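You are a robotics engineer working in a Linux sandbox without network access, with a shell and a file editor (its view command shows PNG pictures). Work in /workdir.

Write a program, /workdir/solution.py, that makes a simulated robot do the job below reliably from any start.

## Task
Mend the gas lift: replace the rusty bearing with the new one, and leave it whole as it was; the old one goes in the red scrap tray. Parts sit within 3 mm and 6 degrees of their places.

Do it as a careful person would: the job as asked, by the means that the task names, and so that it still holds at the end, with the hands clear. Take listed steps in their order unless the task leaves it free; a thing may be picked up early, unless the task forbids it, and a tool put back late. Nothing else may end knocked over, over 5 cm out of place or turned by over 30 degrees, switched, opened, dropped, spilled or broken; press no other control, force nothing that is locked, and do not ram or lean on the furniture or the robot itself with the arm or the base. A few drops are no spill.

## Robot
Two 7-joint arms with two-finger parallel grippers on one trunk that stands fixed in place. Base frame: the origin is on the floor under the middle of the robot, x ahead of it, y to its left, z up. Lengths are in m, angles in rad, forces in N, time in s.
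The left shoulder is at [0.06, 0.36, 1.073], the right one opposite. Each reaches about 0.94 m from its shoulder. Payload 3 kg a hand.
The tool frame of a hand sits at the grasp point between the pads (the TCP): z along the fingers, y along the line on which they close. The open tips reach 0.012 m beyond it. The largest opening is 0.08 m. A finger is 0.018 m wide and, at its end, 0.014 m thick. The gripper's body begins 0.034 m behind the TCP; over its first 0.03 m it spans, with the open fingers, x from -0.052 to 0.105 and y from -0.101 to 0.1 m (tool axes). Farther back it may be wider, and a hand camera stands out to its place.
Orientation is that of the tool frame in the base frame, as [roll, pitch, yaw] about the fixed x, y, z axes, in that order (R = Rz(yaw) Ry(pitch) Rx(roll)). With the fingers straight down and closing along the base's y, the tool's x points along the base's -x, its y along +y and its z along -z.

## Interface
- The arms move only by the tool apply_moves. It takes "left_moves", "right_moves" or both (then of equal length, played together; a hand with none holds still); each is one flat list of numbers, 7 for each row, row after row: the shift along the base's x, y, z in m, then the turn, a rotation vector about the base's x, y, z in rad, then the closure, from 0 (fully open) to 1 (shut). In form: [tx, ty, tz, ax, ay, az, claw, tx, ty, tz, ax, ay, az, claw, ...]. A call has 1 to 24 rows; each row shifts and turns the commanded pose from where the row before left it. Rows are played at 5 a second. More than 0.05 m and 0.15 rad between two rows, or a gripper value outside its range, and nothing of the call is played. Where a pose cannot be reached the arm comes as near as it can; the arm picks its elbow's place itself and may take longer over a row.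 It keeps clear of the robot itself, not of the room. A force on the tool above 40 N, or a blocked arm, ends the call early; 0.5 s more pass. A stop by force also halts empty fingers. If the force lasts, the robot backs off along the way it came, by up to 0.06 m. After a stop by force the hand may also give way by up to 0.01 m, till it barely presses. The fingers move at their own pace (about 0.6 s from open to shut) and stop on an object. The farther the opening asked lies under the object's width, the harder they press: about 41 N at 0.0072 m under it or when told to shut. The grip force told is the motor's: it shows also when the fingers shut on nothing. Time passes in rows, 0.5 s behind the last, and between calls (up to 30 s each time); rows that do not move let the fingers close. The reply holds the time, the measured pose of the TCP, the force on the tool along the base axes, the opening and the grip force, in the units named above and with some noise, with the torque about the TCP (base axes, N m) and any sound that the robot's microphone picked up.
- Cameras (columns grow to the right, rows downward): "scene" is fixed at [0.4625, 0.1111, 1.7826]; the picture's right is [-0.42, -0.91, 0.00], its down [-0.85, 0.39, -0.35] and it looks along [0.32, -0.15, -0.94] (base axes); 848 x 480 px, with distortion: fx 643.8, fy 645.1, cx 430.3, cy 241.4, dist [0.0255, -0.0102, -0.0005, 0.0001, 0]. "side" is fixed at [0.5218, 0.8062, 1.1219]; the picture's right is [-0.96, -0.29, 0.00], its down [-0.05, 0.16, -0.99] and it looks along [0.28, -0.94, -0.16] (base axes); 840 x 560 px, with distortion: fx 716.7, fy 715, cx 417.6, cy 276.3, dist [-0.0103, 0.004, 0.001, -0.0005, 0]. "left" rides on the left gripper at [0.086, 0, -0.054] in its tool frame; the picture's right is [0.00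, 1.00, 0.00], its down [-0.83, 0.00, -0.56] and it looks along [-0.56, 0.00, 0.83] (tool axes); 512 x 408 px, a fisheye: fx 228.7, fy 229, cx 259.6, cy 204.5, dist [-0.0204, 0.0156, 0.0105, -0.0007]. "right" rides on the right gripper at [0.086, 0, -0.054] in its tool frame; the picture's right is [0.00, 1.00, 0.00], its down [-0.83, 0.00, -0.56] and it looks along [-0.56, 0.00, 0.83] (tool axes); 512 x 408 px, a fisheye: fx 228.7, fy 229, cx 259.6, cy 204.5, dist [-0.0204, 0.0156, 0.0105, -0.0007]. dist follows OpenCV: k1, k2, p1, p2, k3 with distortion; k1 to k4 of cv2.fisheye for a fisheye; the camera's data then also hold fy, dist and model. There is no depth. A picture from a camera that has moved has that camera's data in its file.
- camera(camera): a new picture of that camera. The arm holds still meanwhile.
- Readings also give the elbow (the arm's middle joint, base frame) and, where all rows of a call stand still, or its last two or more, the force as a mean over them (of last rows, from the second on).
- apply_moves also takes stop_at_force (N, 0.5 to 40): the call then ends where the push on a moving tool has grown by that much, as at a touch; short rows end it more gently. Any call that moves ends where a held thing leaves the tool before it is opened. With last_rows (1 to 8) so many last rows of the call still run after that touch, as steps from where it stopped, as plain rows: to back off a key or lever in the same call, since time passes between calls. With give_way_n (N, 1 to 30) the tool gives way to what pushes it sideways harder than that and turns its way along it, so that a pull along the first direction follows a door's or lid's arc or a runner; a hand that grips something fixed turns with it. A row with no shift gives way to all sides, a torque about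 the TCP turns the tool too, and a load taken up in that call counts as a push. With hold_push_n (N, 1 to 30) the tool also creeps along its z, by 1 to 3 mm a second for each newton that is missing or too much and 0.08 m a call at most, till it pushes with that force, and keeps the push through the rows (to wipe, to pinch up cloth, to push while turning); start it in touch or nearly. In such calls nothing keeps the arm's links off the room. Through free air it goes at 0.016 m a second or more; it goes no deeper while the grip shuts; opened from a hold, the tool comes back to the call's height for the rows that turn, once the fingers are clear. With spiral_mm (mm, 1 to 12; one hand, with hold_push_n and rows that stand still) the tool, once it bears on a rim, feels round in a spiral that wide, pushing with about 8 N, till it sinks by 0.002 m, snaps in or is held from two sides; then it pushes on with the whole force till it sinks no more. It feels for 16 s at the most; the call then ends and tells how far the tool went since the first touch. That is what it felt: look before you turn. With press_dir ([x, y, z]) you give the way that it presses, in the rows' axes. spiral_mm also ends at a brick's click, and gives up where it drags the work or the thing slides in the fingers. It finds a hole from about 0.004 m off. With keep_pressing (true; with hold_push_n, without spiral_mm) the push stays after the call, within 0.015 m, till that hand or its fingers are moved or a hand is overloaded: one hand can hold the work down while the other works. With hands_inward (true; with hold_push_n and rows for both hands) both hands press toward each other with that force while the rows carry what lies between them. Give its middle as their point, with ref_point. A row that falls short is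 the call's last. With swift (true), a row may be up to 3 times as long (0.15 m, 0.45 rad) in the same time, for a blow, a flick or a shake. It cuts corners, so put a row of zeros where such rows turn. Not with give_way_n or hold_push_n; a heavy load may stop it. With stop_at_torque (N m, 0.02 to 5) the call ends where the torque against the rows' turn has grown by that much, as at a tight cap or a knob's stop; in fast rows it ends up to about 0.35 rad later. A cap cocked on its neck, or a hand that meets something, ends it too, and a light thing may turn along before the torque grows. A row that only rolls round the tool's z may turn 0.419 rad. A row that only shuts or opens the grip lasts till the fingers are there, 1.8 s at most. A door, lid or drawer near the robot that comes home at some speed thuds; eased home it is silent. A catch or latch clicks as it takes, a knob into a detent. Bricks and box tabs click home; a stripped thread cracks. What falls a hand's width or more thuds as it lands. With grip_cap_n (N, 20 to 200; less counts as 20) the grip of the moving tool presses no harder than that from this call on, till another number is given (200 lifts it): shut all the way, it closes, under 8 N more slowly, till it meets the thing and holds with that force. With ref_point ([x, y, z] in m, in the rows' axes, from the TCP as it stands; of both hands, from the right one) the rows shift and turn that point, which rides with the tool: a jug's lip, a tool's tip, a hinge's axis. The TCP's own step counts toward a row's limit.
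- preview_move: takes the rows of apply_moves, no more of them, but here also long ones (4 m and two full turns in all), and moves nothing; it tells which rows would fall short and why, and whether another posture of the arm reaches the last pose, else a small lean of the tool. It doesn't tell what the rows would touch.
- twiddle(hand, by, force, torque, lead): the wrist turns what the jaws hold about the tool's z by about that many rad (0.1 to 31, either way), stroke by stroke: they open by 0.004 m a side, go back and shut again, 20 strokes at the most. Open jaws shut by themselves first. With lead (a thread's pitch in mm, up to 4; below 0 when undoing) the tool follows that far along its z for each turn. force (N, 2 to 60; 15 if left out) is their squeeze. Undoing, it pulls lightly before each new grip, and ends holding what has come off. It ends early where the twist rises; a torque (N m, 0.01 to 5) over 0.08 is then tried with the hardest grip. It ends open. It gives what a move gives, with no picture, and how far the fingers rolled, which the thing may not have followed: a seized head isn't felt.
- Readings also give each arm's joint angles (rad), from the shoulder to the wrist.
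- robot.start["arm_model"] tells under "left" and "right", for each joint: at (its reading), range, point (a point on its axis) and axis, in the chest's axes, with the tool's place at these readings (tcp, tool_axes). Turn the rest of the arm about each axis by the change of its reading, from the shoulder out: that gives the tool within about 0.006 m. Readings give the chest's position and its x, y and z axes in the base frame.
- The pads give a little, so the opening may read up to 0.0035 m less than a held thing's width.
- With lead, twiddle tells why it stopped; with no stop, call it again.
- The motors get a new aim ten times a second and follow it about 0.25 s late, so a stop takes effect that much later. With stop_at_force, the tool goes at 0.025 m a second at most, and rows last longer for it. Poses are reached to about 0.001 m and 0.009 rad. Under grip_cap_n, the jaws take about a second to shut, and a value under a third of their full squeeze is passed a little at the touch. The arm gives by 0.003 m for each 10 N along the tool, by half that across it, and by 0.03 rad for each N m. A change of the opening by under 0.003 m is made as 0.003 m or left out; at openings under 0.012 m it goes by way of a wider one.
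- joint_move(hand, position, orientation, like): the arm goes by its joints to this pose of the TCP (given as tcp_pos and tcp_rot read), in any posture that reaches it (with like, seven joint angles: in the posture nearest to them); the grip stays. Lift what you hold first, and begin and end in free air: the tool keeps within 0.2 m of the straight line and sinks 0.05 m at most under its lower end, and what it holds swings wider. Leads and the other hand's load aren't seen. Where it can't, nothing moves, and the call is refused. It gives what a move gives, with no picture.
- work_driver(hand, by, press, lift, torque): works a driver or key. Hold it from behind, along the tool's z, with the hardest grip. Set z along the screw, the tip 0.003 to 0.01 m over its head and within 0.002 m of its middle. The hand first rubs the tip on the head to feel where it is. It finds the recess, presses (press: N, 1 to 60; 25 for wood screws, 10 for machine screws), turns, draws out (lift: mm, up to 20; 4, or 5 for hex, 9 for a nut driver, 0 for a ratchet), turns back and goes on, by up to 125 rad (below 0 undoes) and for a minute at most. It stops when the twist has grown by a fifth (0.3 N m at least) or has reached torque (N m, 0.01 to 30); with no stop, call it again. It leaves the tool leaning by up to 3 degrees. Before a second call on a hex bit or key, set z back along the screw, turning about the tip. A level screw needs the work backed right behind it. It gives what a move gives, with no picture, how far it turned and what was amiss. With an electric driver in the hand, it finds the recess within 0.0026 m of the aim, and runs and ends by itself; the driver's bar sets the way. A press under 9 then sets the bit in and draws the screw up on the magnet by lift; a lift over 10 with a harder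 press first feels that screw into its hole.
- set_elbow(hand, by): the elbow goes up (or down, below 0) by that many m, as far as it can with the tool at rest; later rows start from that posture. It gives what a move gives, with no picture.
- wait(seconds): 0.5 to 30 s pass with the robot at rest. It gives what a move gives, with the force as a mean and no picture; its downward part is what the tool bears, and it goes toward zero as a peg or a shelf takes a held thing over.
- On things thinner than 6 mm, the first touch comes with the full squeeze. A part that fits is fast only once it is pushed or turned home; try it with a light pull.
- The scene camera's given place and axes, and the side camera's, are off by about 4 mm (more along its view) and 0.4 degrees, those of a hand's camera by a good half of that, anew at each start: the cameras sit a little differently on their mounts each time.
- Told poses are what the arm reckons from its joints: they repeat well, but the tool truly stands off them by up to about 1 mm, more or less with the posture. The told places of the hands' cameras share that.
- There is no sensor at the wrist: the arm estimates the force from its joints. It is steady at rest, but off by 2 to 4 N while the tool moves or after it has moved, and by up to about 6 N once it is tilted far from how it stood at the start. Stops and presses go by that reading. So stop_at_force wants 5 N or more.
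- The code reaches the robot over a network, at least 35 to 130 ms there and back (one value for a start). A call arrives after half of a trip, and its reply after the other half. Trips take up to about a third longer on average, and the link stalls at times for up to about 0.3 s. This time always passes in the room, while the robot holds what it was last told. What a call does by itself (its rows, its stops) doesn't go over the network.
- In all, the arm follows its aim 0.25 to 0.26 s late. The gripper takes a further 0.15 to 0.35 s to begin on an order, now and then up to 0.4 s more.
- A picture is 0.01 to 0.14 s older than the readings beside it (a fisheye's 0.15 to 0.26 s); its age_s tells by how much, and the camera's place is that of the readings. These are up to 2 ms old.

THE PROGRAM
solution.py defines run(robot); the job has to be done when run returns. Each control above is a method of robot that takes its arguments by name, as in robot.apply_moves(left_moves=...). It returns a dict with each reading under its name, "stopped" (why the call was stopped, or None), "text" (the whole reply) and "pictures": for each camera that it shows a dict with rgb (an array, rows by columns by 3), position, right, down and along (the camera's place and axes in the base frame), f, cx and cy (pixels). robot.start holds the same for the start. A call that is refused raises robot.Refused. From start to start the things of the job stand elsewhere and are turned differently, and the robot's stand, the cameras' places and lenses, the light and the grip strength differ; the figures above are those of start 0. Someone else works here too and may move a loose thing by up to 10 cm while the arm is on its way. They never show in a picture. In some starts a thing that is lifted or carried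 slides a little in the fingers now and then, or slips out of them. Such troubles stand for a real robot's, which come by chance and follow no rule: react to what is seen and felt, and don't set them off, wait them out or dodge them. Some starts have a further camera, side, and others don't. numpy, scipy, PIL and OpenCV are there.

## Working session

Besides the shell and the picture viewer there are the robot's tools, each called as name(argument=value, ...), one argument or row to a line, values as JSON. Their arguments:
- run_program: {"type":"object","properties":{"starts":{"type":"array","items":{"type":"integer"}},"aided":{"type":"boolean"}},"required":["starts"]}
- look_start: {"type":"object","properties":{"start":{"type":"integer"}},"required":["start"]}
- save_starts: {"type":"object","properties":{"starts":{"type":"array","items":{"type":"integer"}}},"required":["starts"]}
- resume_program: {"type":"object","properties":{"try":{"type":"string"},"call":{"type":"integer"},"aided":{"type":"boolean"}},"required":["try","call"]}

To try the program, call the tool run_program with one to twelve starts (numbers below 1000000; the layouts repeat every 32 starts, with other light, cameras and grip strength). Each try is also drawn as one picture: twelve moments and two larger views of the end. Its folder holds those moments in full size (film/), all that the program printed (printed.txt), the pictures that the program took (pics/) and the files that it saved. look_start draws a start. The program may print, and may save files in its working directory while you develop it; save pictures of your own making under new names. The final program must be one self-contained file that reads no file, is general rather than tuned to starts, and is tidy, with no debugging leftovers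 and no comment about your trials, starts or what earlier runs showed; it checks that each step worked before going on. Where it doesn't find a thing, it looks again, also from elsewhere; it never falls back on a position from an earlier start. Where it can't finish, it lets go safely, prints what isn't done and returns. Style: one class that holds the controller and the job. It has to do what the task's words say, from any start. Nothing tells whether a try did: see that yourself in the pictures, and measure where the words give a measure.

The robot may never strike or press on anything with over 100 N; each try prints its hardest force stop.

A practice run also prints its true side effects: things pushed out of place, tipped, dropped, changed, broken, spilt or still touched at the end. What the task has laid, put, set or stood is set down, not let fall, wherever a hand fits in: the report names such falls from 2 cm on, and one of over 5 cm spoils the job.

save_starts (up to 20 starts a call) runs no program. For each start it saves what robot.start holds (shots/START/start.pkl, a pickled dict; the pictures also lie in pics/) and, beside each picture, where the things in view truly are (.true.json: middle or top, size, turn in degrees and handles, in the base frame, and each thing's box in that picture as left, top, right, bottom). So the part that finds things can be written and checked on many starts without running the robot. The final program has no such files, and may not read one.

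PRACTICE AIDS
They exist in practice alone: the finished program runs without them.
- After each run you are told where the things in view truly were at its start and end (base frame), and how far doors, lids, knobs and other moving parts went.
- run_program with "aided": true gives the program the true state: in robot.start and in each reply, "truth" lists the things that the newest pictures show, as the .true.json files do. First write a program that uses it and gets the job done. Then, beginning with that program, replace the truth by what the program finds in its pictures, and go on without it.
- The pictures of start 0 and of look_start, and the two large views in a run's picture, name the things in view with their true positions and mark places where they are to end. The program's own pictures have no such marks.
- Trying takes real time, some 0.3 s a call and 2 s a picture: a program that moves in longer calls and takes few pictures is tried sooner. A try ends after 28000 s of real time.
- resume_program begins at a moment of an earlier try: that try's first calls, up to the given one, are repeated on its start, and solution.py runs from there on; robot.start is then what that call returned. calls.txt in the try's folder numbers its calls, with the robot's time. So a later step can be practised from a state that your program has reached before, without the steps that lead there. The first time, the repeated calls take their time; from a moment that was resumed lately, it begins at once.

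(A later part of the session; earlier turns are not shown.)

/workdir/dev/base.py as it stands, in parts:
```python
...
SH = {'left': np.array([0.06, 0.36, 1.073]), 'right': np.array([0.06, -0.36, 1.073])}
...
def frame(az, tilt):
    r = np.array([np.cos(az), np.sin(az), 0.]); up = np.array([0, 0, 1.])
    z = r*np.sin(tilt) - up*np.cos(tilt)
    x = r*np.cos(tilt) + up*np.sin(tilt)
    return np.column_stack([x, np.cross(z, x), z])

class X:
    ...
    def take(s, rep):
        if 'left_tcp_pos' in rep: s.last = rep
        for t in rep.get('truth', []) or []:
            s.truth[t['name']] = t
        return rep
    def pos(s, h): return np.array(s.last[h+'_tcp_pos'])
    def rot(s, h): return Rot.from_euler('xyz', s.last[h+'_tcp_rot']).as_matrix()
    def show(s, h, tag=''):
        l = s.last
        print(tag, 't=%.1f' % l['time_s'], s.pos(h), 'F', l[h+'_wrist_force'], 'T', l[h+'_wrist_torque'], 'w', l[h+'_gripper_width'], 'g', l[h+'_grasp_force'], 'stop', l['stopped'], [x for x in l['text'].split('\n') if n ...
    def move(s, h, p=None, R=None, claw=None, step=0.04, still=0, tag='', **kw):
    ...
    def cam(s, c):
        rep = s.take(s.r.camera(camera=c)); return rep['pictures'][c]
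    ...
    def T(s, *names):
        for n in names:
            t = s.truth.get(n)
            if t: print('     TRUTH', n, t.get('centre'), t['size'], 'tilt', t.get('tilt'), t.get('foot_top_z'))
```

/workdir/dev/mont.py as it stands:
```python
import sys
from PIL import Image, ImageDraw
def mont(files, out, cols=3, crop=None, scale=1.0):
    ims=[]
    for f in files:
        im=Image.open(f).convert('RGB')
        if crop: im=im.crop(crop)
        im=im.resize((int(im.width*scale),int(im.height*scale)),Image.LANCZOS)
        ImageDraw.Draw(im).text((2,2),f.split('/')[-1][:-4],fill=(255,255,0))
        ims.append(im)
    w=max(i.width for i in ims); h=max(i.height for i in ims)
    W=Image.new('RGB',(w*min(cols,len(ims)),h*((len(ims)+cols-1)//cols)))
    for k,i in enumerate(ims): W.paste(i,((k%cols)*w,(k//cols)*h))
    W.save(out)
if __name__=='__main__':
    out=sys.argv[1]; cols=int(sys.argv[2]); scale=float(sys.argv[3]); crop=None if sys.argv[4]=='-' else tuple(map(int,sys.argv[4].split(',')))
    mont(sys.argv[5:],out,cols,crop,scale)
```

run_program(
  starts=[0],
  aided=true,
)

```text
start 0: the program crashed; ended at 70 s after 63 calls; force stops 0; side effects: none; picture: runs/005_start0/film.png
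truly, at the start (base frame, m): clamped gas cylinder middle [0.803, 0.082, 0.834], turned -70.0 degrees; new bearing middle [0.729, -0.057, 0.755], turned -92.0 degrees; lift column middle [0.803, 0.082, 0.851], turned -70.0 degrees; nylon washer middle [0.803, 0.082, 0.908], turned -70.0 degrees; retaining cap middle [0.803, 0.082, 0.921], turned -70.0 degrees; red scrap tray top [0.716, -0.176, 0.753], turned 166.0 degrees
truly, at the end (base frame, m): clamped gas cylinder middle [0.803, 0.082, 0.834], turned -70.0 degrees; new bearing middle [0.729, -0.057, 0.755], turned -92.0 degrees; lift column middle [0.803, 0.083, 0.851], turned -59.0 degrees; nylon washer middle [0.748, 0.27, 0.753], turned -69.0 degrees; retaining cap middle [0.68, 0.27, 0.757], turned -70.0 degrees; red scrap tray top [0.716, -0.176, 0.753], turned 166.0 degrees; gas lift parts board middle [0.77, 0.054, 0.744], turned -92.0 degrees; leaflet middle [1.066, 0.067, 0.873], turned -91.0 degrees; scrap tray middle [0.716, -0.176, 0.76], turned 166.0 degrees
.0547 g 0.1 stop None []
     TRUTH nylon washer [0.748, 0.27, 0.753] [0.032, 0.03, 0.008] tilt 0 [0.749, 0.757]
at lift column t=54.1 [0.8027 0.0818 0.894 ] F [0.7, -0.6, -0.2] T [0.06, 0.14, -0.19] w 0.0746 g 0.1 stop None []
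     n 2 err [-0.3    -0.2     0.0795] [-0.0073  0.004  -0.0003]
shut t=55.9 [0.8028 0.0818 0.8938] F [1.3, -0.4, 0.4] T [0.08, 0.18, -0.21] w 0.0492 g 41.0 stop None []
lift t=58.6 [0.8034 0.081  0.9841] F [-0.4, -0.5, 1.9] T [0.22, 0.02, -0.29] w 0.0163 g 0.2 stop stopped in row 12 (left hand): the held thing left the tool; the commanded pose is now the measured one ['stopped in row 12 (left hand): the held thing left the tool; the commanded pose is now the measured one']
     TRUTH lift column [0.803, 0.083, 0.851] [0.05, 0.05, 0.105] tilt 0 [0.799, 0.904]
down t=63.6 [0.8305 0.2703 0.8351] F [0.2, 0.9, 1.0] T [0.05, -0.04, -0.1] w 0.0 g 31.2 stop None []
open t=65.5 [0.8305 0.2703 0.8352] F [0.3, 0.9, 1.1] T [0.04, -0.06, -0.09] w 0.0749 g 0.1 stop None []
up t=66.5 [0.8305 0.2706 0.8843] F [0.9, -0.2, 0.7] T [0.14, 0.16, -0.28] w 0.0749 g 0.0 stop None []
     TRUTH lift column [0.803, 0.083, 0.851] [0.05, 0.05, 0.105] tilt 0 [0.799, 0.904]
     TRUTH clamped gas cylinder [0.803, 0.082, 0.834] [0.13, 0.13, 0.171] tilt 0 [0.749, 0.92]
     TRUTH new bearing [0.729, -0.057, 0.755] [0.027, 0.026, 0.012] tilt 0 [0.749, 0.761]
     TRUTH lift column [0.803, 0.083, 0.851] [0.05, 0.05, 0.105] tilt 0 [0.799, 0.904]
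     TRUTH nylon washer [0.748, 0.27, 0.753] [0.032, 0.03, 0.008] tilt 0 [0.749, 0.757]
     TRUTH retaining cap [0.68, 0.27, 0.757] [0.021, 0.02, 0.016] tilt 0 [0.749, 0.765]
     TRUTH red scrap tray None [0.1, 0.08] tilt None None
     TRUTH gas lift parts board [0.77, 0.054, 0.744] [0.6, 0.29, 0.009] tilt 0 [0.74, 0.749]
     TRUTH leaflet [1.066, 0.067, 0.873] [0.42, 0.193, 0.265] tilt 0 [0.74, 1.005]
     TRUTH scrap tray [0.716, -0.176, 0.76] [0.11, 0.09, 0.022] tilt 0 [0.749, 0.771]
Traceback (most recent call last):
  File "solution.py", line 86, in run
    s.T(*s.truth)
    ~~~^^^^^^^^^^
  File "solution.py", line 52, in T
    if t: print('     TRUTH', n, t.get('centre'), t['size'], 'tilt', t.get('tilt'), t.get('foot_top_z'))
                                                  ~^^^^^^^^
KeyError: 'size'
```

```bash
cd /workdir; head -n 32 runs/005_start0/printed.txt | cut -c1-260; ls runs/005_start0/pics | grep png | tr '\n' ' '; python3 dev/mont.py v/a.png 4 1.5 130,130,390,390 $(ls runs/005_start0/pics/*_left.png | tail -n +2)
```

```text
touch t=9.3 [0.8025 0.082  0.9427] F [-0.4, -0.8, 1.8] T [0.17, -0.02, -0.01] w 0.0 g 31.6 stop stopped in row 8 (left hand): the force on the tool changed by as much as was asked; the commanded pose now lies on the row's line, as far along as the tool got ["s
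wait t=10.4 [0.8025 0.082  0.9427] F [-0.3, -0.9, 1.5] T [0.17, -0.02, -0.03] w 0.0 g 31.8 stop None []
up t=11.2 [0.8023 0.082  0.9571] F [0.0, 2.7, -0.3] T [-0.16, 0.0, -0.3] w 0.0 g 32.1 stop None []
at retaining cap t=17.2 [0.8032 0.0826 0.9282] F [0.5, 0.6, 1.7] T [0.09, 0.12, -0.04] w 0.0454 g 0.0 stop None []
     n 2 err [0.2    0.6    0.2795] [ 0.0043 -0.0067 -0.0023]
shut t=18.9 [0.803  0.0825 0.9282] F [0.4, 0.5, 1.9] T [0.13, 0.09, -0.01] w 0.0199 g 40.9 stop None []
lift t=20.9 [0.8032 0.0823 0.9768] F [1.0, 0.5, 1.3] T [-0.05, 0.1, -0.42] w 0.0199 g 41.6 stop None ['heard: pop']
     TRUTH retaining cap [0.803, 0.082, 0.97] [0.021, 0.02, 0.016] tilt 1 [0.962, 0.978]
down t=26.5 [0.6803 0.2699 0.7646] F [-1.5, 1.2, 2.1] T [0.03, -0.02, -0.03] w 0.0199 g 41.1 stop stopped in row 5 (left hand): the force on the tool changed by as much as was asked; the commanded pose now lies on the row's line, as far along as the tool got [
open t=28.1 [0.6804 0.2699 0.7646] F [-1.1, 0.4, 1.8] T [0.21, 0.03, -0.07] w 0.0449 g 0.1 stop None []
up t=29.1 [0.6796 0.2697 0.8138] F [-0.3, -0.6, 1.6] T [0.25, 0.08, -0.26] w 0.0449 g 0.0 stop None []
     TRUTH retaining cap [0.68, 0.27, 0.757] [0.021, 0.02, 0.016] tilt 0 [0.749, 0.765]
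at nylon washer t=35.8 [0.8042 0.0814 0.9183] F [1.8, 0.8, 0.7] T [0.11, 0.16, -0.21] w 0.055 g 0.1 stop None []
     n 2 err [ 1.2    -0.6    -0.9205] [ 0.0009 -0.0076  0.0009]
shut t=37.7 [0.8042 0.0815 0.9183] F [2.0, 1.4, 0.2] T [0.06, 0.18, -0.26] w 0.0307 g 41.0 stop None []
lift t=39.6 [0.8036 0.0819 0.9586] F [-0.5, 0.7, 2.7] T [0.07, 0.05, -0.17] w 0.0307 g 41.3 stop None []
     TRUTH nylon washer [0.802, 0.082, 0.948] [0.032, 0.03, 0.008] tilt 0 [0.944, 0.952]
down t=44.9 [0.7501 0.2695 0.7638] F [-1.7, -0.7, 2.5] T [0.2, -0.14, -0.1] w 0.0307 g 40.3 stop stopped in row 6 (left hand): the force on the tool changed by as much as was asked; the commanded pose now lies on the row's line, as far along as the tool got ["
open t=46.5 [0.7502 0.2694 0.7637] F [-1.7, -0.7, 2.5] T [0.18, -0.13, -0.11] w 0.0547 g 0.0 stop None []
up t=47.6 [0.7496 0.2698 0.8142] F [-0.7, 0.8, 2.0] T [0.12, 0.01, -0.23] w 0.0547 g 0.1 stop None []
     TRUTH nylon washer [0.748, 0.27, 0.753] [0.032, 0.03, 0.008] tilt 0 [0.749, 0.757]
at lift column t=54.1 [0.8027 0.0818 0.894 ] F [0.7, -0.6, -0.2] T [0.06, 0.14, -0.19] w 0.0746 g 0.1 stop None []
     n 2 err [-0.3    -0.2     0.0795] [-0.0073  0.004  -0.0003]
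shut t=55.9 [0.8028 0.0818 0.8938] F [1.3, -0.4, 0.4] T [0.08, 0.18, -0.21] w 0.0492 g 41.0 stop None []
lift t=58.6 [0.8034 0.081  0.9841] F [-0.4, -0.5, 1.9] T [0.22, 0.02, -0.29] w 0.0163 g 0.2 stop stopped in row 12 (left hand): the held thing left the tool; the commanded pose is now the measured one ['stopped in row 12 (left hand): the held thing left the to
     TRUTH lift column [0.803, 0.083, 0.851] [0.05, 0.05, 0.105] tilt 0 [0.799, 0.904]
down t=63.6 [0.8305 0.2703 0.8351] F [0.2, 0.9, 1.0] T [0.05, -0.04, -0.1] w 0.0 g 31.2 stop None []
open t=65.5 [0.8305 0.2703 0.8352] F [0.3, 0.9, 1.1] T [0.04, -0.06, -0.09] w 0.0749 g 0.1 stop None []
up t=66.5 [0.8305 0.2706 0.8843] F [0.9, -0.2, 0.7] T [0.14, 0.16, -0.28] w 0.0749 g 0.0 stop None []
     TRUTH lift column [0.803, 0.083, 0.851] [0.05, 0.05, 0.105] tilt 0 [0.799, 0.904]
     TRUTH clamped gas cylinder [0.803, 0.082, 0.834] [0.13, 0.13, 0.171] tilt 0 [0.749, 0.92]
     TRUTH new bearing [0.729, -0.057, 0.755] [0.027, 0.026, 0.012] tilt 0 [0.749, 0.761]
000_left.png 000_right.png 000_scene.png 000_side.png 003_left.png 009_left.png 017_left.png 021_left.png 022_side.png 029_left.png 037_left.png 041_left.png 042_side.png 049_left.png 058_left.png 061_left.png 062_side.png 070_left.png 073_left.png 074_side.png 075_scene.png 
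```

View /workdir/v/a.png

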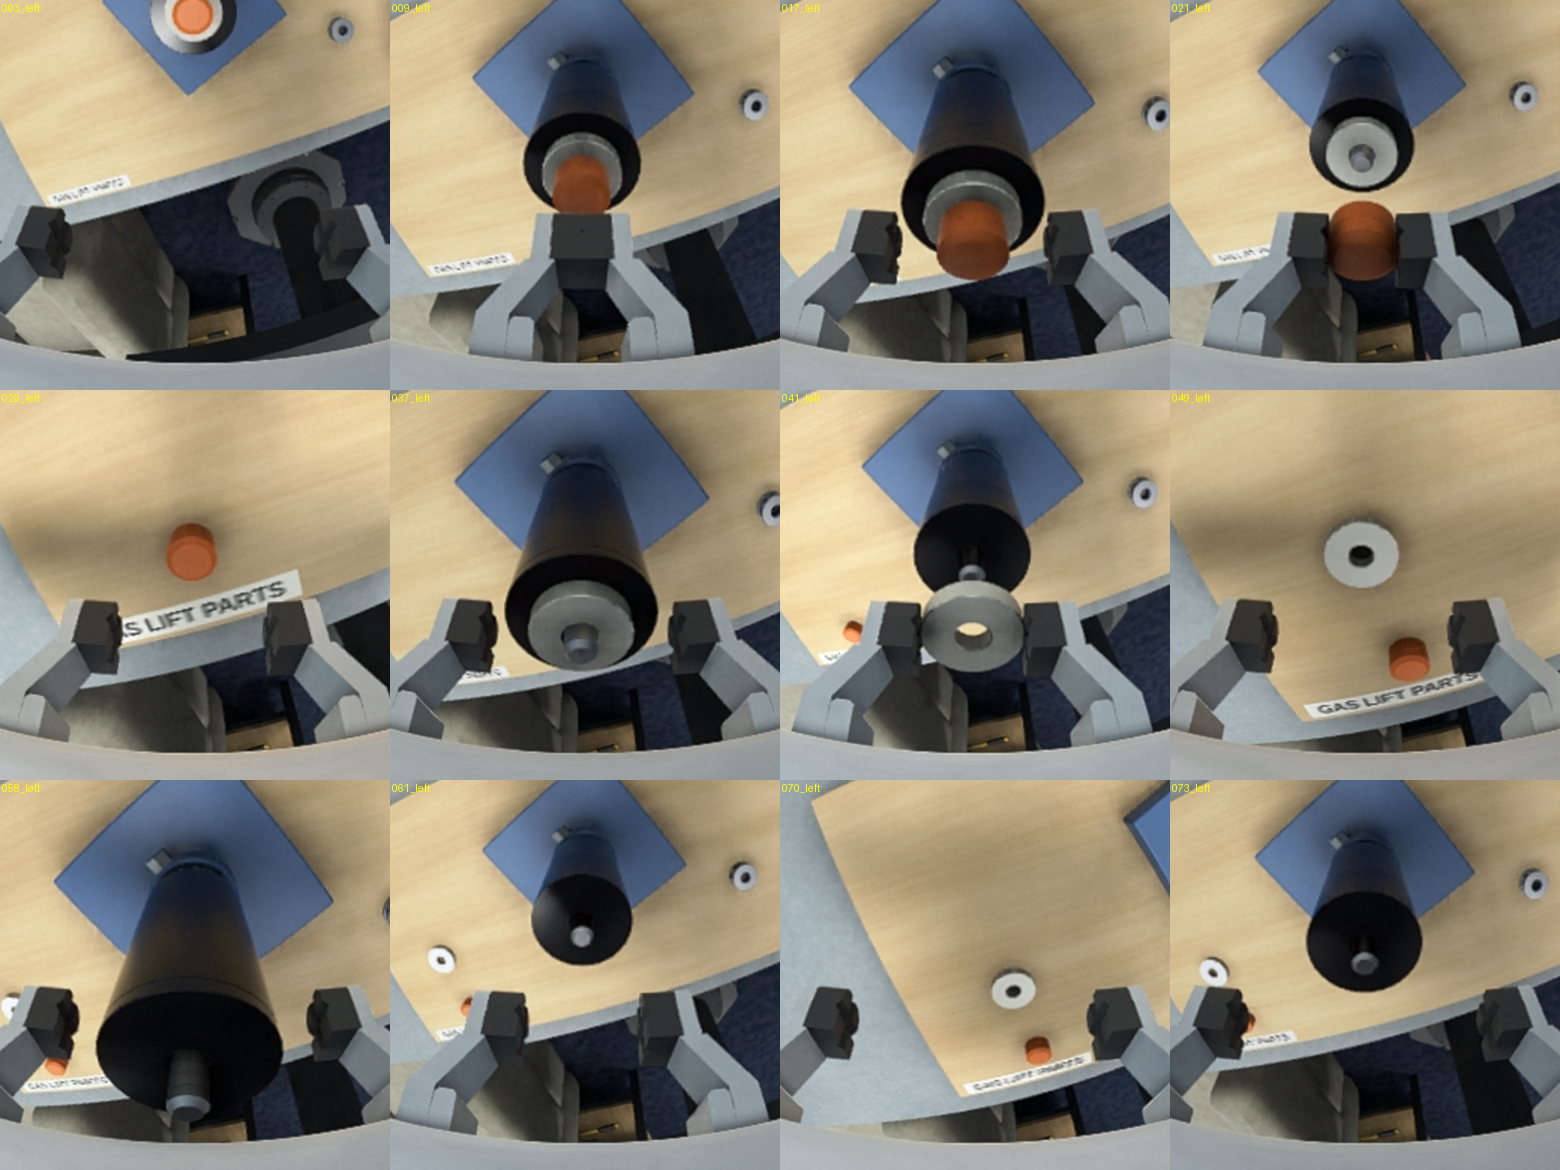

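```bash
cd /workdir; sed -n 44,56p runs/005_start0/calls.txt; sed -i "s/t.get('centre'), t\['size'\]/t.get('centre', t.get('top')), t.get('size')/; s/'stop', l\['stopped'\], /'stop', (l['stopped'] or '')[:90], /; s/'left j','right j'))/'left j','right j','stopped'))/" dev/base.py; cat > dev/e3.py <<'EOF'
def run(robot):
    s = X(robot); h = 'left'; Z = np.array([0, 0, 1.]); s.claw[h] = 1
    for i in range(14):
        r = s.move(h, s.pos(h) + Z*0.01, step=0.005, tag='lift')
        if r['stopped']: break
        if i % 4 == 3: s.cam('side'); s.T('lift column')
    s.cam('left'); s.cam('side'); s.T(*s.truth)
EOF
cat dev/base.py dev/e3.py > solution.py
```

```text
44 51.7 s apply_moves
45 52.5 s apply_moves
46 53.3 s apply_moves
47 54.1 s apply_moves
48 54.2 s camera
49 55.9 s apply_moves
50 58.6 s apply_moves
51 58.7 s camera
52 58.8 s camera
53 60.5 s apply_moves
54 61.8 s apply_moves
55 63.6 s apply_moves
56 65.5 s apply_moves
```

resume_program(
  try="runs/005_start0",
  call=49,
  aided=true,
)

```text
start 0: the program ran to its end; ended at 65 s after 10 calls; force stops 0; side effects: none; picture: runs/006_start0/film.png
truly, at the start (base frame, m): clamped gas cylinder middle [0.803, 0.082, 0.834], turned -70.0 degrees; new bearing middle [0.729, -0.057, 0.755], turned -92.0 degrees; lift column middle [0.803, 0.082, 0.851], turned -70.0 degrees; nylon washer middle [0.803, 0.082, 0.908], turned -70.0 degrees; retaining cap middle [0.803, 0.082, 0.921], turned -70.0 degrees; red scrap tray top [0.716, -0.176, 0.753], turned 166.0 degrees
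truly, at the end (base frame, m): clamped gas cylinder middle [0.803, 0.082, 0.834], turned -70.0 degrees; new bearing middle [0.729, -0.057, 0.755], turned -92.0 degrees; lift column middle [0.803, 0.082, 0.851], turned -56.0 degrees; nylon washer middle [0.748, 0.27, 0.753], turned -69.0 degrees; retaining cap middle [0.68, 0.27, 0.757], turned -70.0 degrees; red scrap tray top [0.716, -0.176, 0.753], turned 166.0 degrees; gas lift parts board middle [0.77, 0.054, 0.744], turned -92.0 degrees; leaflet middle [1.066, 0.067, 0.873], turned -91.0 degrees; scrap tray middle [0.716, -0.176, 0.76], turned 166.0 degrees
lift t=57.0 [0.8033 0.0816 0.9042] F [-0.5, -0.2, -3.5] T [0.11, 0.05, -0.27] w 0.0492 g 41.6 stop  []
lift t=58.3 [0.8038 0.0815 0.914 ] F [0.3, -0.7, -1.7] T [0.11, 0.09, -0.42] w 0.0492 g 40.9 stop  []
lift t=59.5 [0.8033 0.0816 0.924 ] F [0.1, -0.9, -3.4] T [0.09, 0.02, -0.4] w 0.0492 g 41.0 stop  []
lift t=60.7 [0.8037 0.0813 0.9334] F [-0.3, -0.1, -3.9] T [0.01, -0.17, -0.31] w 0.0492 g 40.5 stop  []
     TRUTH lift column [0.803, 0.082, 0.891] [0.05, 0.05, 0.105] tilt 1 [0.838, 0.944]
lift t=62.0 [0.8033 0.0816 0.9434] F [-1.7, 1.8, -2.4] T [0.07, -0.28, -0.36] w 0.0492 g 40.4 stop  []
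lift t=63.3 [0.8036 0.0815 0.9537] F [-1.4, 0.1, -2.6] T [0.07, -0.14, -0.4] w 0.0492 g 40.9 stop  []
lift t=64.8 [0.8032 0.0822 0.9636] F [-0.9, -0.1, 2.9] T [0.37, -0.09, -0.23] w 0.0228 g 0.0 stop stopped in row 3 (left hand): the held thing left the tool; the commanded pose is now the  []
     TRUTH clamped gas cylinder [0.803, 0.082, 0.834] [0.13, 0.13, 0.171] tilt 0 [0.749, 0.92]
     TRUTH new bearing [0.729, -0.057, 0.755] [0.027, 0.026, 0.012] tilt 0 [0.749, 0.761]
     TRUTH lift column [0.803, 0.082, 0.851] [0.05, 0.05, 0.105] tilt 0 [0.799, 0.904]
     TRUTH nylon washer [0.748, 0.27, 0.753] [0.032, 0.03, 0.008] tilt 0 [0.749, 0.757]
     TRUTH retaining cap [0.68, 0.27, 0.757] [0.021, 0.02, 0.016] tilt 0 [0.749, 0.765]
     TRUTH red scrap tray [0.716, -0.176, 0.753] [0.1, 0.08] tilt None None
     TRUTH gas lift parts board [0.77, 0.054, 0.744] [0.6, 0.29, 0.009] tilt 0 [0.74, 0.749]
     TRUTH leaflet [1.066, 0.067, 0.873] [0.42, 0.193, 0.265] tilt 0 [0.74, 1.005]
     TRUTH scrap tray [0.716, -0.176, 0.76] [0.11, 0.09, 0.022] tilt 0 [0.749, 0.771]
```

```bash
cd /workdir; cat > dev/e4.py <<'EOF'
def run(robot):
    s = X(robot); h = 'left'; Z = np.array([0, 0, 1.])
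    c = np.array([0.803, 0.082, 0])
    az = np.arctan2(*(c - SH[h])[[1, 0]]); th = np.radians(15)
    R = frame(az, th); low = 0.012*np.cos(th)+0.009*np.sin(th)
    for k in range(4):
        s.move(h, claw=0, still=2)
        s.move(h, c + Z*0.894, R, step=0.02, tag='at')
        s.move(h, claw=1, still=2, tag='shut')
        r = s.move(h, s.pos(h) + Z*0.135, step=0.01, tag='lift')
        if not r['stopped']: break
    s.cam('left'); s.cam('side'); s.T('lift column')
    xy = (0.83, 0.27)
    s.move(h, [*xy, s.pos(h)[2]], R, tag='over')
    s.move(h, [*xy, 0.852], R, tag='near')
    s.move(h, [*xy, 0.836], R, stop_at_force=5, step=0.003, tag='down')
    s.move(h, claw=0, still=2, tag='open')
    s.move(h, s.pos(h) + Z*0.06, tag='up'); s.cam('left')
    s.move(h, [*xy, 0.96], R)
    s.move(h, c + Z*0.96, R); s.cam('left'); s.cam('side'); s.cam('scene')
    s.move(h, c + Z*0.925, R, claw=0.3); s.cam('left');
    s.T(*s.truth)
EOF
cat dev/base.py dev/e4.py > solution.py; tail -n 4 runs/006_start0/calls.txt
```

```text
56 63.3 s apply_moves
57 64.8 s apply_moves
58 64.9 s camera
59 65.0 s camera
```

resume_program(
  try="runs/005_start0",
  call=50,
  aided=true,
)

```text
start 0: the program ran to its end; ended at 83 s after 19 calls; force stops 0; side effects: none; picture: runs/007_start0/film.png
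truly, at the start (base frame, m): clamped gas cylinder middle [0.803, 0.082, 0.834], turned -70.0 degrees; new bearing middle [0.729, -0.057, 0.755], turned -92.0 degrees; lift column middle [0.803, 0.082, 0.851], turned -70.0 degrees; nylon washer middle [0.803, 0.082, 0.908], turned -70.0 degrees; retaining cap middle [0.803, 0.082, 0.921], turned -70.0 degrees; red scrap tray top [0.716, -0.176, 0.753], turned 166.0 degrees
truly, at the end (base frame, m): clamped gas cylinder middle [0.803, 0.082, 0.834], turned -70.0 degrees; rubber bumper middle [0.802, 0.082, 0.875], turned -70.0 degrees; brass spacer middle [0.802, 0.082, 0.885], turned -70.0 degrees; new bearing middle [0.729, -0.057, 0.755], turned -92.0 degrees; lift column middle [0.83, 0.27, 0.801], turned -66.0 degrees; nylon washer middle [0.748, 0.27, 0.753], turned -69.0 degrees; retaining cap middle [0.68, 0.27, 0.757], turned -70.0 degrees; rusty bearing middle [0.802, 0.082, 0.893], turned -70.0 degrees; red scrap tray top [0.716, -0.176, 0.753], turned 166.0 degrees; gas lift parts board middle [0.77, 0.054, 0.744], turned -92.0 degrees; leaflet middle [1.066, 0.067, 0.873], turned -91.0 degrees; scrap tray middle [0.716, -0.176, 0.76], turned 166.0 degrees
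at t=63.4 [0.8024 0.0827 0.8936] F [1.0, 0.8, 0.9] T [0.05, 0.09, -0.28] w 0.0799 g 0.0 stop  []
shut t=65.2 [0.8024 0.0826 0.8938] F [0.7, 0.5, 0.9] T [0.03, 0.05, -0.18] w 0.0487 g 40.8 stop  []
lift t=68.7 [0.8027 0.0817 1.0281] F [0.7, 0.2, -1.0] T [0.21, 0.11, -0.39] w 0.049 g 40.8 stop  []
     TRUTH lift column [0.803, 0.082, 0.985] [0.05, 0.05, 0.105] tilt 0 [0.933, 1.038]
over t=70.5 [0.8295 0.2701 1.0276] F [-0.7, 0.5, -2.5] T [0.13, -0.08, -0.28] w 0.049 g 41.3 stop  []
near t=72.1 [0.8301 0.2701 0.8539] F [-1.2, 0.2, -0.1] T [0.13, -0.1, -0.23] w 0.049 g 40.7 stop  []
down t=73.9 [0.8306 0.2706 0.8441] F [0.0, 1.0, -0.6] T [-0.05, 0.05, -0.2] w 0.049 g 41.2 stop stopped in row 6 (left hand): the force on the tool changed by as much as was asked; the c []
open t=75.5 [0.8306 0.2706 0.844 ] F [-0.2, 1.2, 1.4] T [-0.06, 0.01, -0.21] w 0.0799 g 0.0 stop  []
up t=76.5 [0.8308 0.271  0.9039] F [-0.8, -0.4, 0.3] T [0.1, 0.0, -0.1] w 0.0799 g 0.0 stop  []
     TRUTH clamped gas cylinder [0.803, 0.082, 0.834] [0.13, 0.13, 0.171] tilt 0 [0.749, 0.92]
     TRUTH new bearing [0.729, -0.057, 0.755] [0.027, 0.026, 0.012] tilt 0 [0.749, 0.761]
     TRUTH lift column [0.83, 0.27, 0.801] [0.05, 0.05, 0.105] tilt 0 [0.749, 0.854]
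     TRUTH nylon washer [0.748, 0.27, 0.753] [0.032, 0.03, 0.008] tilt 0 [0.749, 0.757]
     TRUTH retaining cap [0.68, 0.27, 0.757] [0.021, 0.02, 0.016] tilt 0 [0.749, 0.765]
     TRUTH red scrap tray [0.716, -0.176, 0.753] [0.1, 0.08] tilt None None
     TRUTH gas lift parts board [0.77, 0.054, 0.744] [0.6, 0.29, 0.009] tilt 0 [0.74, 0.749]
     TRUTH leaflet [1.066, 0.067, 0.873] [0.42, 0.193, 0.265] tilt 0 [0.74, 1.005]
     TRUTH scrap tray [0.716, -0.176, 0.76] [0.11, 0.09, 0.022] tilt 0 [0.749, 0.771]
     TRUTH rubber bumper [0.802, 0.082, 0.875] [0.024, 0.023, 0.016] tilt 0 [0.867, 0.883]
     TRUTH brass spacer [0.802, 0.082, 0.885] [0.025, 0.024, 0.004] tilt 0 [0.883, 0.887]
     TRUTH rusty bearing [0.802, 0.082, 0.893] [0.027, 0.026, 0.012] tilt 0 [0.887, 0.899]
     TRUTH blue work t-shirt [0.972, 0.627, 0.784] None tilt None None
```

```bash
cd /workdir; ls runs/007_start0/pics | grep png | tr '\n' ' '; L=($(ls runs/007_start0/pics/*_left.png | tail -n 4)); S=($(ls runs/007_start0/pics/*_side.png | tail -n 2)); python3 dev/mont.py v/a.png 4 1.8 140,130,380,390 ${L[@]};  python3 dev/mont.py v/b.png 2 2.6 270,170,490,520 ${S[@]}
```

```text
069_left.png 070_side.png 078_left.png 081_left.png 082_side.png 083_scene.png 085_left.png 
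```

View /workdir/v/a.png

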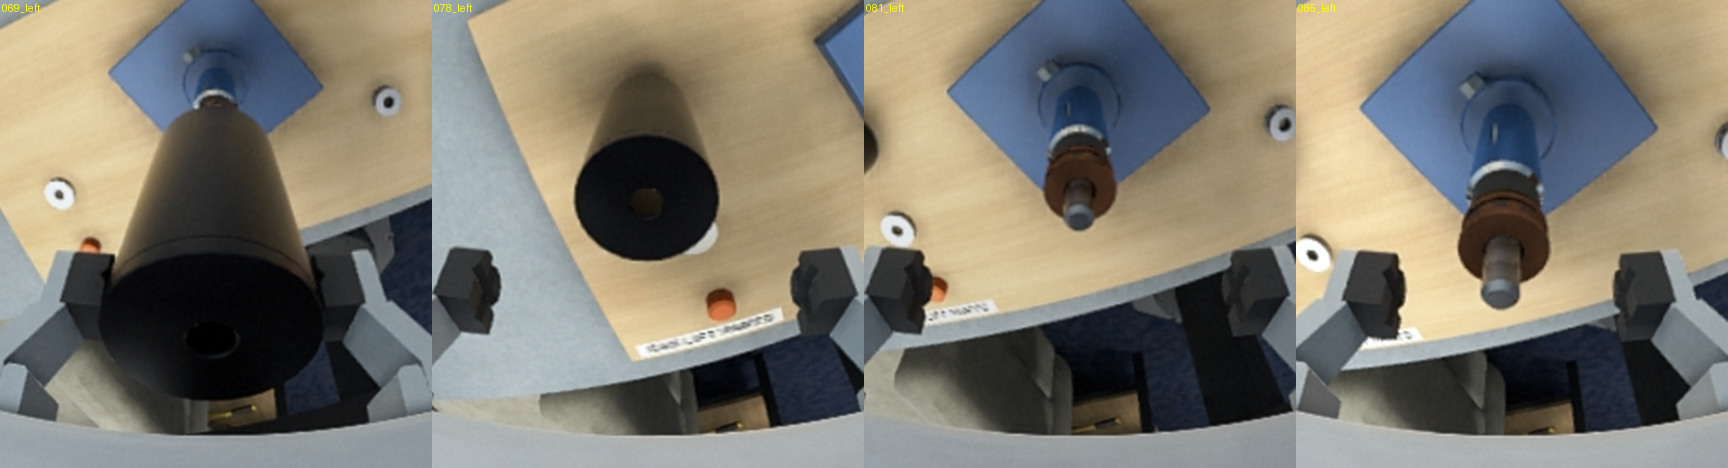

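View /workdir/v/b.png

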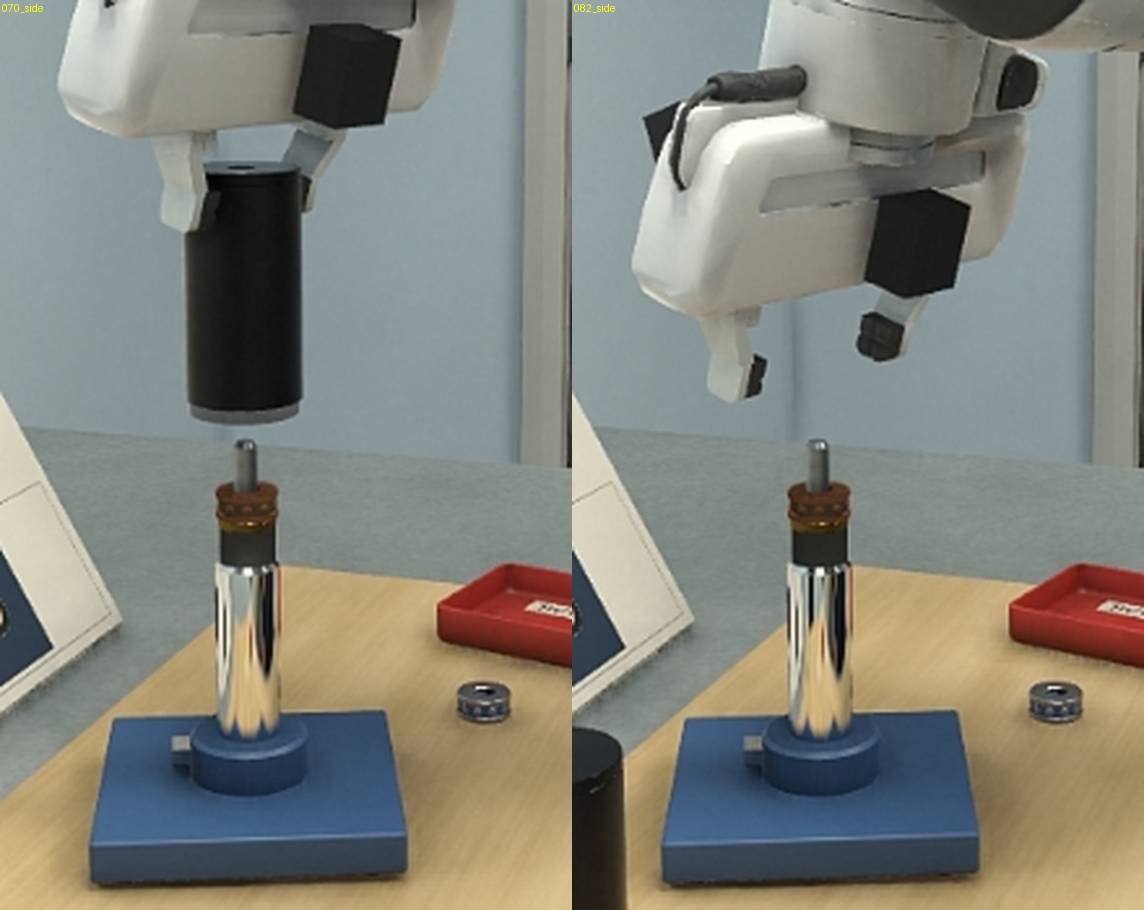

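```bash
cd /workdir; tail -n 2 runs/007_start0/calls.txt; cat > dev/e5.py <<'EOF'
def run(robot):
    s = X(robot); h = 'left'; Z = np.array([0, 0, 1.]); s.claw[h] = 0.3
    c = np.array([0.8027, 0.082, 0])
    az = np.arctan2(*(c - SH[h])[[1, 0]]); th = np.radians(15)
    R = frame(az, th); low = 0.012*np.cos(th)+0.009*np.sin(th)
    s.move(h, c + Z*0.95, R)
    p0 = s.pos(h)
    for ax in range(3):
        for d in [0.0003]*4 + [-0.0003]*5 + [0.001, -0.001]:
            row = [0.]*6+[0.3]; row[ax] = d
            s.take(robot.apply_moves(left_moves=row))
            print(ax, d*1000, (s.pos(h)-p0)*1000, Rot.from_matrix(s.rot(h) @ R.T).as_rotvec()*1000)
    for i in range(3):
        s.take(robot.wait(seconds=1)); print('wait', (s.pos(h)-p0)*1000, Rot.from_matrix(s.rot(h) @ R.T).as_rotvec()*1000)
    for i in range(3):
        s.take(robot.apply_moves(left_moves=([0.]*6+[0.3])*3)); print('still', (s.pos(h)-p0)*1000, Rot.from_matrix(s.rot(h) @ R.T).as_rotvec()*1000)
EOF
cat dev/base.py dev/e5.py > solution.py
```

```text
68 82.5 s apply_moves
69 82.6 s camera
```

resume_program(
  try="runs/007_start0",
  call=69,
  aided=true,
)

```text
start 0: the program ran to its end; ended at 119 s after 40 calls; force stops 0; side effects: none; picture: runs/008_start0/film.png
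truly, at the start (base frame, m): clamped gas cylinder middle [0.803, 0.082, 0.834], turned -70.0 degrees; new bearing middle [0.729, -0.057, 0.755], turned -92.0 degrees; lift column middle [0.803, 0.082, 0.851], turned -70.0 degrees; nylon washer middle [0.803, 0.082, 0.908], turned -70.0 degrees; retaining cap middle [0.803, 0.082, 0.921], turned -70.0 degrees; red scrap tray top [0.716, -0.176, 0.753], turned 166.0 degrees
truly, at the end (base frame, m): clamped gas cylinder middle [0.803, 0.082, 0.834], turned -70.0 degrees; rubber bumper middle [0.802, 0.082, 0.875], turned -70.0 degrees; brass spacer middle [0.802, 0.082, 0.885], turned -70.0 degrees; new bearing middle [0.729, -0.057, 0.755], turned -92.0 degrees; lift column middle [0.83, 0.27, 0.801], turned -66.0 degrees; nylon washer middle [0.748, 0.27, 0.753], turned -69.0 degrees; retaining cap middle [0.68, 0.27, 0.757], turned -70.0 degrees; rusty bearing middle [0.802, 0.082, 0.893], turned -70.0 degrees; red scrap tray top [0.716, -0.176, 0.753], turned 166.0 degrees; gas lift parts board middle [0.77, 0.054, 0.744], turned -92.0 degrees; leaflet middle [1.066, 0.067, 0.873], turned -91.0 degrees; scrap tray middle [0.716, -0.176, 0.76], turned 166.0 degrees
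0 0.3 [ 0.  -0.2  0. ] [-2.2116 -1.522  -0.2483]
0 0.3 [ 0.  -0.1  0. ] [-2.2116 -1.522  -0.2483]
0 0.3 [ 1.  -0.7 -0.2] [-2.2116 -1.522  -0.2483]
0 0.3 [ 1.  -0.6  0.1] [-2.2116 -1.522  -0.2483]
0 -0.3 [ 1.  -0.6  0. ] [-2.2116 -1.522  -0.2483]
0 -0.3 [ 1.  -0.6  0. ] [-2.2116 -1.522  -0.2483]
0 -0.3 [0.2 0.  0.1] [-2.2116 -1.522  -0.2483]
0 -0.3 [ 0.1 -0.1 -0.1] [-2.2116 -1.522  -0.2483]
0 -0.3 [ 0.1  0.  -0.1] [-2.2116 -1.522  -0.2483]
0 1.0 [ 1.1 -0.8  0. ] [-2.2116 -1.522  -0.2483]
0 -1.0 [ 0.1 -0.2  0.1] [-2.2116 -1.522  -0.2483]
1 0.3 [ 0.1 -0.2 -0.1] [-2.2116 -1.522  -0.2483]
1 0.3 [ 0.1 -0.2 -0.1] [-2.2116 -1.522  -0.2483]
1 0.3 [-0.3  1.1 -0.1] [-2.2116 -1.522  -0.2483]
1 0.3 [-0.3  1.  -0.2] [-2.2116 -1.522  -0.2483]
1 -0.3 [-0.3  1.  -0.2] [-2.2116 -1.522  -0.2483]
1 -0.3 [-0.3  1.  -0.2] [-2.2116 -1.522  -0.2483]
1 -0.3 [ 0.  -0.3 -0.1] [-2.2116 -1.522  -0.2483]
1 -0.3 [ 0.  -0.2  0. ] [-2.2116 -1.522  -0.2483]
1 -0.3 [ 0.  -0.2  0. ] [-2.2116 -1.522  -0.2483]
1 1.0 [ 0.  -0.2 -0.1] [-2.2116 -1.522  -0.2483]
1 -1.0 [ 0.  -0.2  0. ] [-2.2116 -1.522  -0.2483]
2 0.3 [ 0.  -0.2  0. ] [-2.2116 -1.522  -0.2483]
2 0.3 [ 0.  -0.2  0. ] [-2.2116 -1.522  -0.2483]
2 0.3 [ 0.  -0.2  0.9] [-2.2116 -1.522  -0.2483]
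2 0.3 [-0.1 -0.2  0.8] [-2.2116 -1.522  -0.2483]
2 -0.3 [ 0.  -0.2  0.8] [-2.2116 -1.522  -0.2483]
2 -0.3 [ 0.  -0.2  0.8] [-2.2116 -1.522  -0.2483]
2 -0.3 [ 0.  -0.2 -0.1] [-2.2116 -1.522  -0.2483]
2 -0.3 [ 0.1 -0.2  0. ] [-2.2116 -1.522  -0.2483]
2 -0.3 [ 0.1 -0.2  0. ] [-2.2116 -1.522  -0.2483]
2 1.0 [ 0.  -0.2  0. ] [-2.2116 -1.522  -0.2483]
2 -1.0 [ 0.  -0.2  0. ] [-2.2116 -1.522  -0.2483]
wait [ 0.1 -0.2  0. ] [-2.2116 -1.522  -0.2483]
wait [ 0.1 -0.2  0. ] [-2.2116 -1.522  -0.2483]
wait [ 0.1 -0.2  0. ] [-2.2116 -1.522  -0.2483]
still [ 0.1 -0.2  0. ] [-2.2116 -1.522  -0.2483]
still [ 0.1 -0.2  0. ] [-2.2116 -1.522  -0.2483]
still [ 0.1 -0.2  0. ] [-2.2116 -1.522  -0.2483]
```

```bash
cd /workdir; cat > dev/e6.py <<'EOF'
def run(robot):
    s = X(robot); h = 'left'; Z = np.array([0, 0, 1.]); s.claw[h] = 0.3
    s.move(h, s.pos(h) + Z*0.04)
    p = s.pos(h); R = s.rot(h)
    rng = np.random.default_rng(0)
    for n, L in [(1, .002), (1, .003), (1, .005), (1, .01), (1, .03), (4, .005), (3, .02), (4, .002)]:
        for k in range(3):
            d = rng.normal(size=3); d[2] = abs(d[2])*(1 if p[2] < 1.0 else -1); d[0] = abs(d[0])*(1 if p[0] < 0.77 else -1); d *= L/np.linalg.norm(d)
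            w = rng.normal(size=3)*0.003
            s.take(robot.apply_moves(left_moves=[float(v) for v in list(d)+list(w)+[0.3]]*n))
            p = p + n*d; R = Rot.from_rotvec(n*w).as_matrix() @ R
            print(n, L, ((s.pos(h)-p)*1000).round(1), (Rot.from_matrix(s.rot(h) @ R.T).as_rotvec()*1000).round(1))
    s.take(robot.wait(seconds=1)); print('wait', ((s.pos(h)-p)*1000).round(1))
    print(robot.preview_move(left_moves=[0.05, -0.25, -0.2, 0, 0, 0, 0.3]))
EOF
cat dev/base.py dev/e6.py > solution.py
```

```text
(no output)
```

resume_program(
  try="runs/007_start0",
  call=69,
)

```text
start 0: the program ran to its end; ended at 109 s after 27 calls; force stops 0; side effects: none; picture: runs/009_start0/film.png
truly, at the start (base frame, m): clamped gas cylinder middle [0.803, 0.082, 0.834], turned -70.0 degrees; new bearing middle [0.729, -0.057, 0.755], turned -92.0 degrees; lift column middle [0.803, 0.082, 0.851], turned -70.0 degrees; nylon washer middle [0.803, 0.082, 0.908], turned -70.0 degrees; retaining cap middle [0.803, 0.082, 0.921], turned -70.0 degrees; red scrap tray top [0.716, -0.176, 0.753], turned 166.0 degrees
truly, at the end (base frame, m): clamped gas cylinder middle [0.803, 0.082, 0.834], turned -70.0 degrees; rubber bumper middle [0.802, 0.082, 0.875], turned -70.0 degrees; brass spacer middle [0.802, 0.082, 0.885], turned -70.0 degrees; new bearing middle [0.729, -0.057, 0.755], turned -92.0 degrees; lift column middle [0.83, 0.27, 0.801], turned -66.0 degrees; nylon washer middle [0.748, 0.27, 0.753], turned -69.0 degrees; retaining cap middle [0.68, 0.27, 0.757], turned -70.0 degrees; rusty bearing middle [0.802, 0.082, 0.893], turned -70.0 degrees; red scrap tray top [0.716, -0.176, 0.753], turned 166.0 degrees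; gas lift parts board middle [0.77, 0.054, 0.744], turned -92.0 degrees; leaflet middle [1.066, 0.067, 0.873], turned -91.0 degrees; scrap tray middle [0.716, -0.176, 0.76], turned 166.0 degrees
1 0.002 [0.5 0.1 0.2] [-0.3  1.6 -1.1]
1 0.002 [0.1 0.  0.5] [ 3.5  3.5 -1.2]
1 0.002 [0.3 0.6 0.1] [-4.5  0.4 -0.4]
1 0.003 [ 0.3 -0.3 -0.7] [-1.2 -0.4 -0.3]
1 0.003 [0.2 0.5 0.1] [ 0.8 -0.9 -1. ]
1 0.003 [ 0.   0.4 -0.6] [-1.   0.7 -1.3]
1 0.005 [-0.1  0.4  0.2] [-4.4  1.9  1.7]
1 0.005 [0.1 0.  0.2] [-3.4 -2.5 -2.2]
1 0.005 [0.1 0.2 0.2] [-0.7 -2.2  4.6]
1 0.01 [0.2 0.1 0.1] [-2.8  1.4  4.6]
1 0.01 [-0.2 -0.1  0.2] [-0.6  2.3  7.3]
1 0.01 [ 0.1  0.1 -0.9] [-6.3 -3.   4.5]
1 0.03 [-0.   0.9 -0.1] [-1.6  0.8  1.7]
1 0.03 [-0.1 -1.  -0.1] [-2.2  0.7  1.4]
1 0.03 [-0.7 -0.   0.5] [-6.8  1.1 -4.7]
4 0.005 [ 0.6 -0.3  0.6] [-6.4  3.   3.2]
4 0.005 [0.2 0.4 0.1] [-3.6  3.6  1.9]
4 0.005 [ 0.7 -0.3  0.6] [-4.   0.2  2. ]
3 0.02 [0.4 0.3 1.1] [-4.4  2.8  0.1]
3 0.02 [ 0.2 -0.2 -0.3] [-7.2  1.3  0.3]
3 0.02 [-0.  -0.   0.5] [-5.8  0.7  4.1]
4 0.002 [-0.  -0.2  1.1] [ 0.2 -1.6  0.2]
4 0.002 [-0.3 -0.3  1. ] [-3.7 -2.2  4.6]
4 0.002 [ 0.  -0.6  0.4] [-4.8  0.6 -0.4]
wait [ 0.1 -0.3  0.7]
{'stopped': None, 'text': 'left hand would fall short: row 1 (row 1: the arm is stretched; short by 0.039 m and 0.0 rad; no clear posture reaches the last pose from here)', 'left hand would fall short': 'row 1 (row 1: the arm is stretched; short by 0.039 m and 0.0 rad; no clear posture reaches the last pose from here)', 'pictures': {}}
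```

```bash
cd /workdir; cat > dev/e7.py <<'EOF'
def run(robot):
    s = X(robot); h = 'left'; Z = np.array([0, 0, 1.]); s.claw[h] = 0.3
    c = np.array([0.8027, 0.082, 0])
    az = np.arctan2(*(c - SH[h])[[1, 0]]); th = np.radians(15)
    R = frame(az, th); low = 0.012*np.cos(th)+0.009*np.sin(th)
    ex = np.array([np.cos(az), np.sin(az), 0]); ey = np.cross(Z, ex)
    def op(w): return max(0, 1-(w+0.02)/0.08)
    def take(name, xy, ztip, lift, width):
        s.move(h, [*xy, max(s.pos(h)[2], 0.96)], R, claw=op(width))
        s.move(h, [*xy, ztip+low+0.05], R); s.cam('left')
        s.move(h, [*xy, ztip+low], R, step=0.02)
        s.move(h, claw=1, still=2, tag='shut '+name)
        s.move(h, [*xy, lift], step=0.02); s.cam('left')
    def probe(z0, z1, offs):
        for dx, dy in offs:
            q = c + ex*dx/1000 + ey*dy/1000
            s.move(h, q + Z*z0, R)
            e0 = s.pos(h)-q; f0 = np.array(s.last['left_wrist_force'])
            r = s.move(h, q + Z*z1, R, stop_at_force=6, step=0.004)
            e = s.pos(h)-c
            print('  off', dx, dy, 'aimerr %.1f %.1f' % (e0@ex*1000, e0@ey*1000), 'short %.1f' % ((s.pos(h)[2]-z1)*1000), 'at %.1f %.1f' % (e@ex*1000, e@ey*1000), (np.array(s.last['left_wrist_force'])-f0).round(1), bool(r['stopped']), s.last['left_gripper_width'])
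            s.move(h, s.pos(h) + Z*(z0-s.pos(h)[2]), step=0.01)
    def put(name, z0, z1, width, f=6):
        s.move(h, c + Z*z0, R); s.cam('left'); s.T(name)
        s.move(h, c + Z*(z1-0.005), R, stop_at_force=f, step=0.004, tag='put '+name)
        s.move(h, claw=op(width), still=2); s.move(h, c + Z*0.96, R); s.cam('left'); s.T(name)
    take('rusty', c[:2], 0.8885, 0.95, 0.026)
    s.move(h, [0.68, 0.0, 0.95], R); s.move(h, [0.68, 0.0, 0.772], R); s.move(h, [0.68, 0.0, 0.755], R, stop_at_force=5, step=0.003, tag='down'); s.move(h, claw=op(0.026), still=2); s.move(h, [0.68, 0, 0.82], R); s.cam('left'); s.move(h, [0.68, 0, 0.96], R)
    take('new', (0.729, -0.057), 0.7505, 0.96, 0.026)
    s.move(h, c + Z*0.96, R); s.cam('left')
    offs = [(0, 0), (1.5, 0), (0, -1.5), (-2.5, 0), (0, 2.5), (3.5, 0)]
    probe(0.942, 0.918, offs); put('new bearing', 0.942, 0.9025, 0.026)
    take('col', (0.8305, 0.2703), 0.830, 1.03, 0.05)
    s.move(h, c + Z*1.03, R); s.cam('left')
    probe(1.025, 0.897, offs + [(0, 5)]); put('lift column', 1.025, 0.894, 0.05)
    take('washer', (0.7485, 0.27), 0.7503, 0.96, 0.03)
    s.move(h, c + Z*0.96, R); s.cam('left')
    probe(0.942, 0.922, offs); put('nylon washer', 0.942, 0.919, 0.03)
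    take('cap', (0.68, 0.27), 0.7505, 0.96, 0.02)
    s.move(h, c + Z*0.96, R); s.cam('left')
    probe(0.942, 0.925, offs); s.T('retaining cap')
EOF
cat dev/base.py dev/e7.py > solution.py
```

```text
(no output)
```

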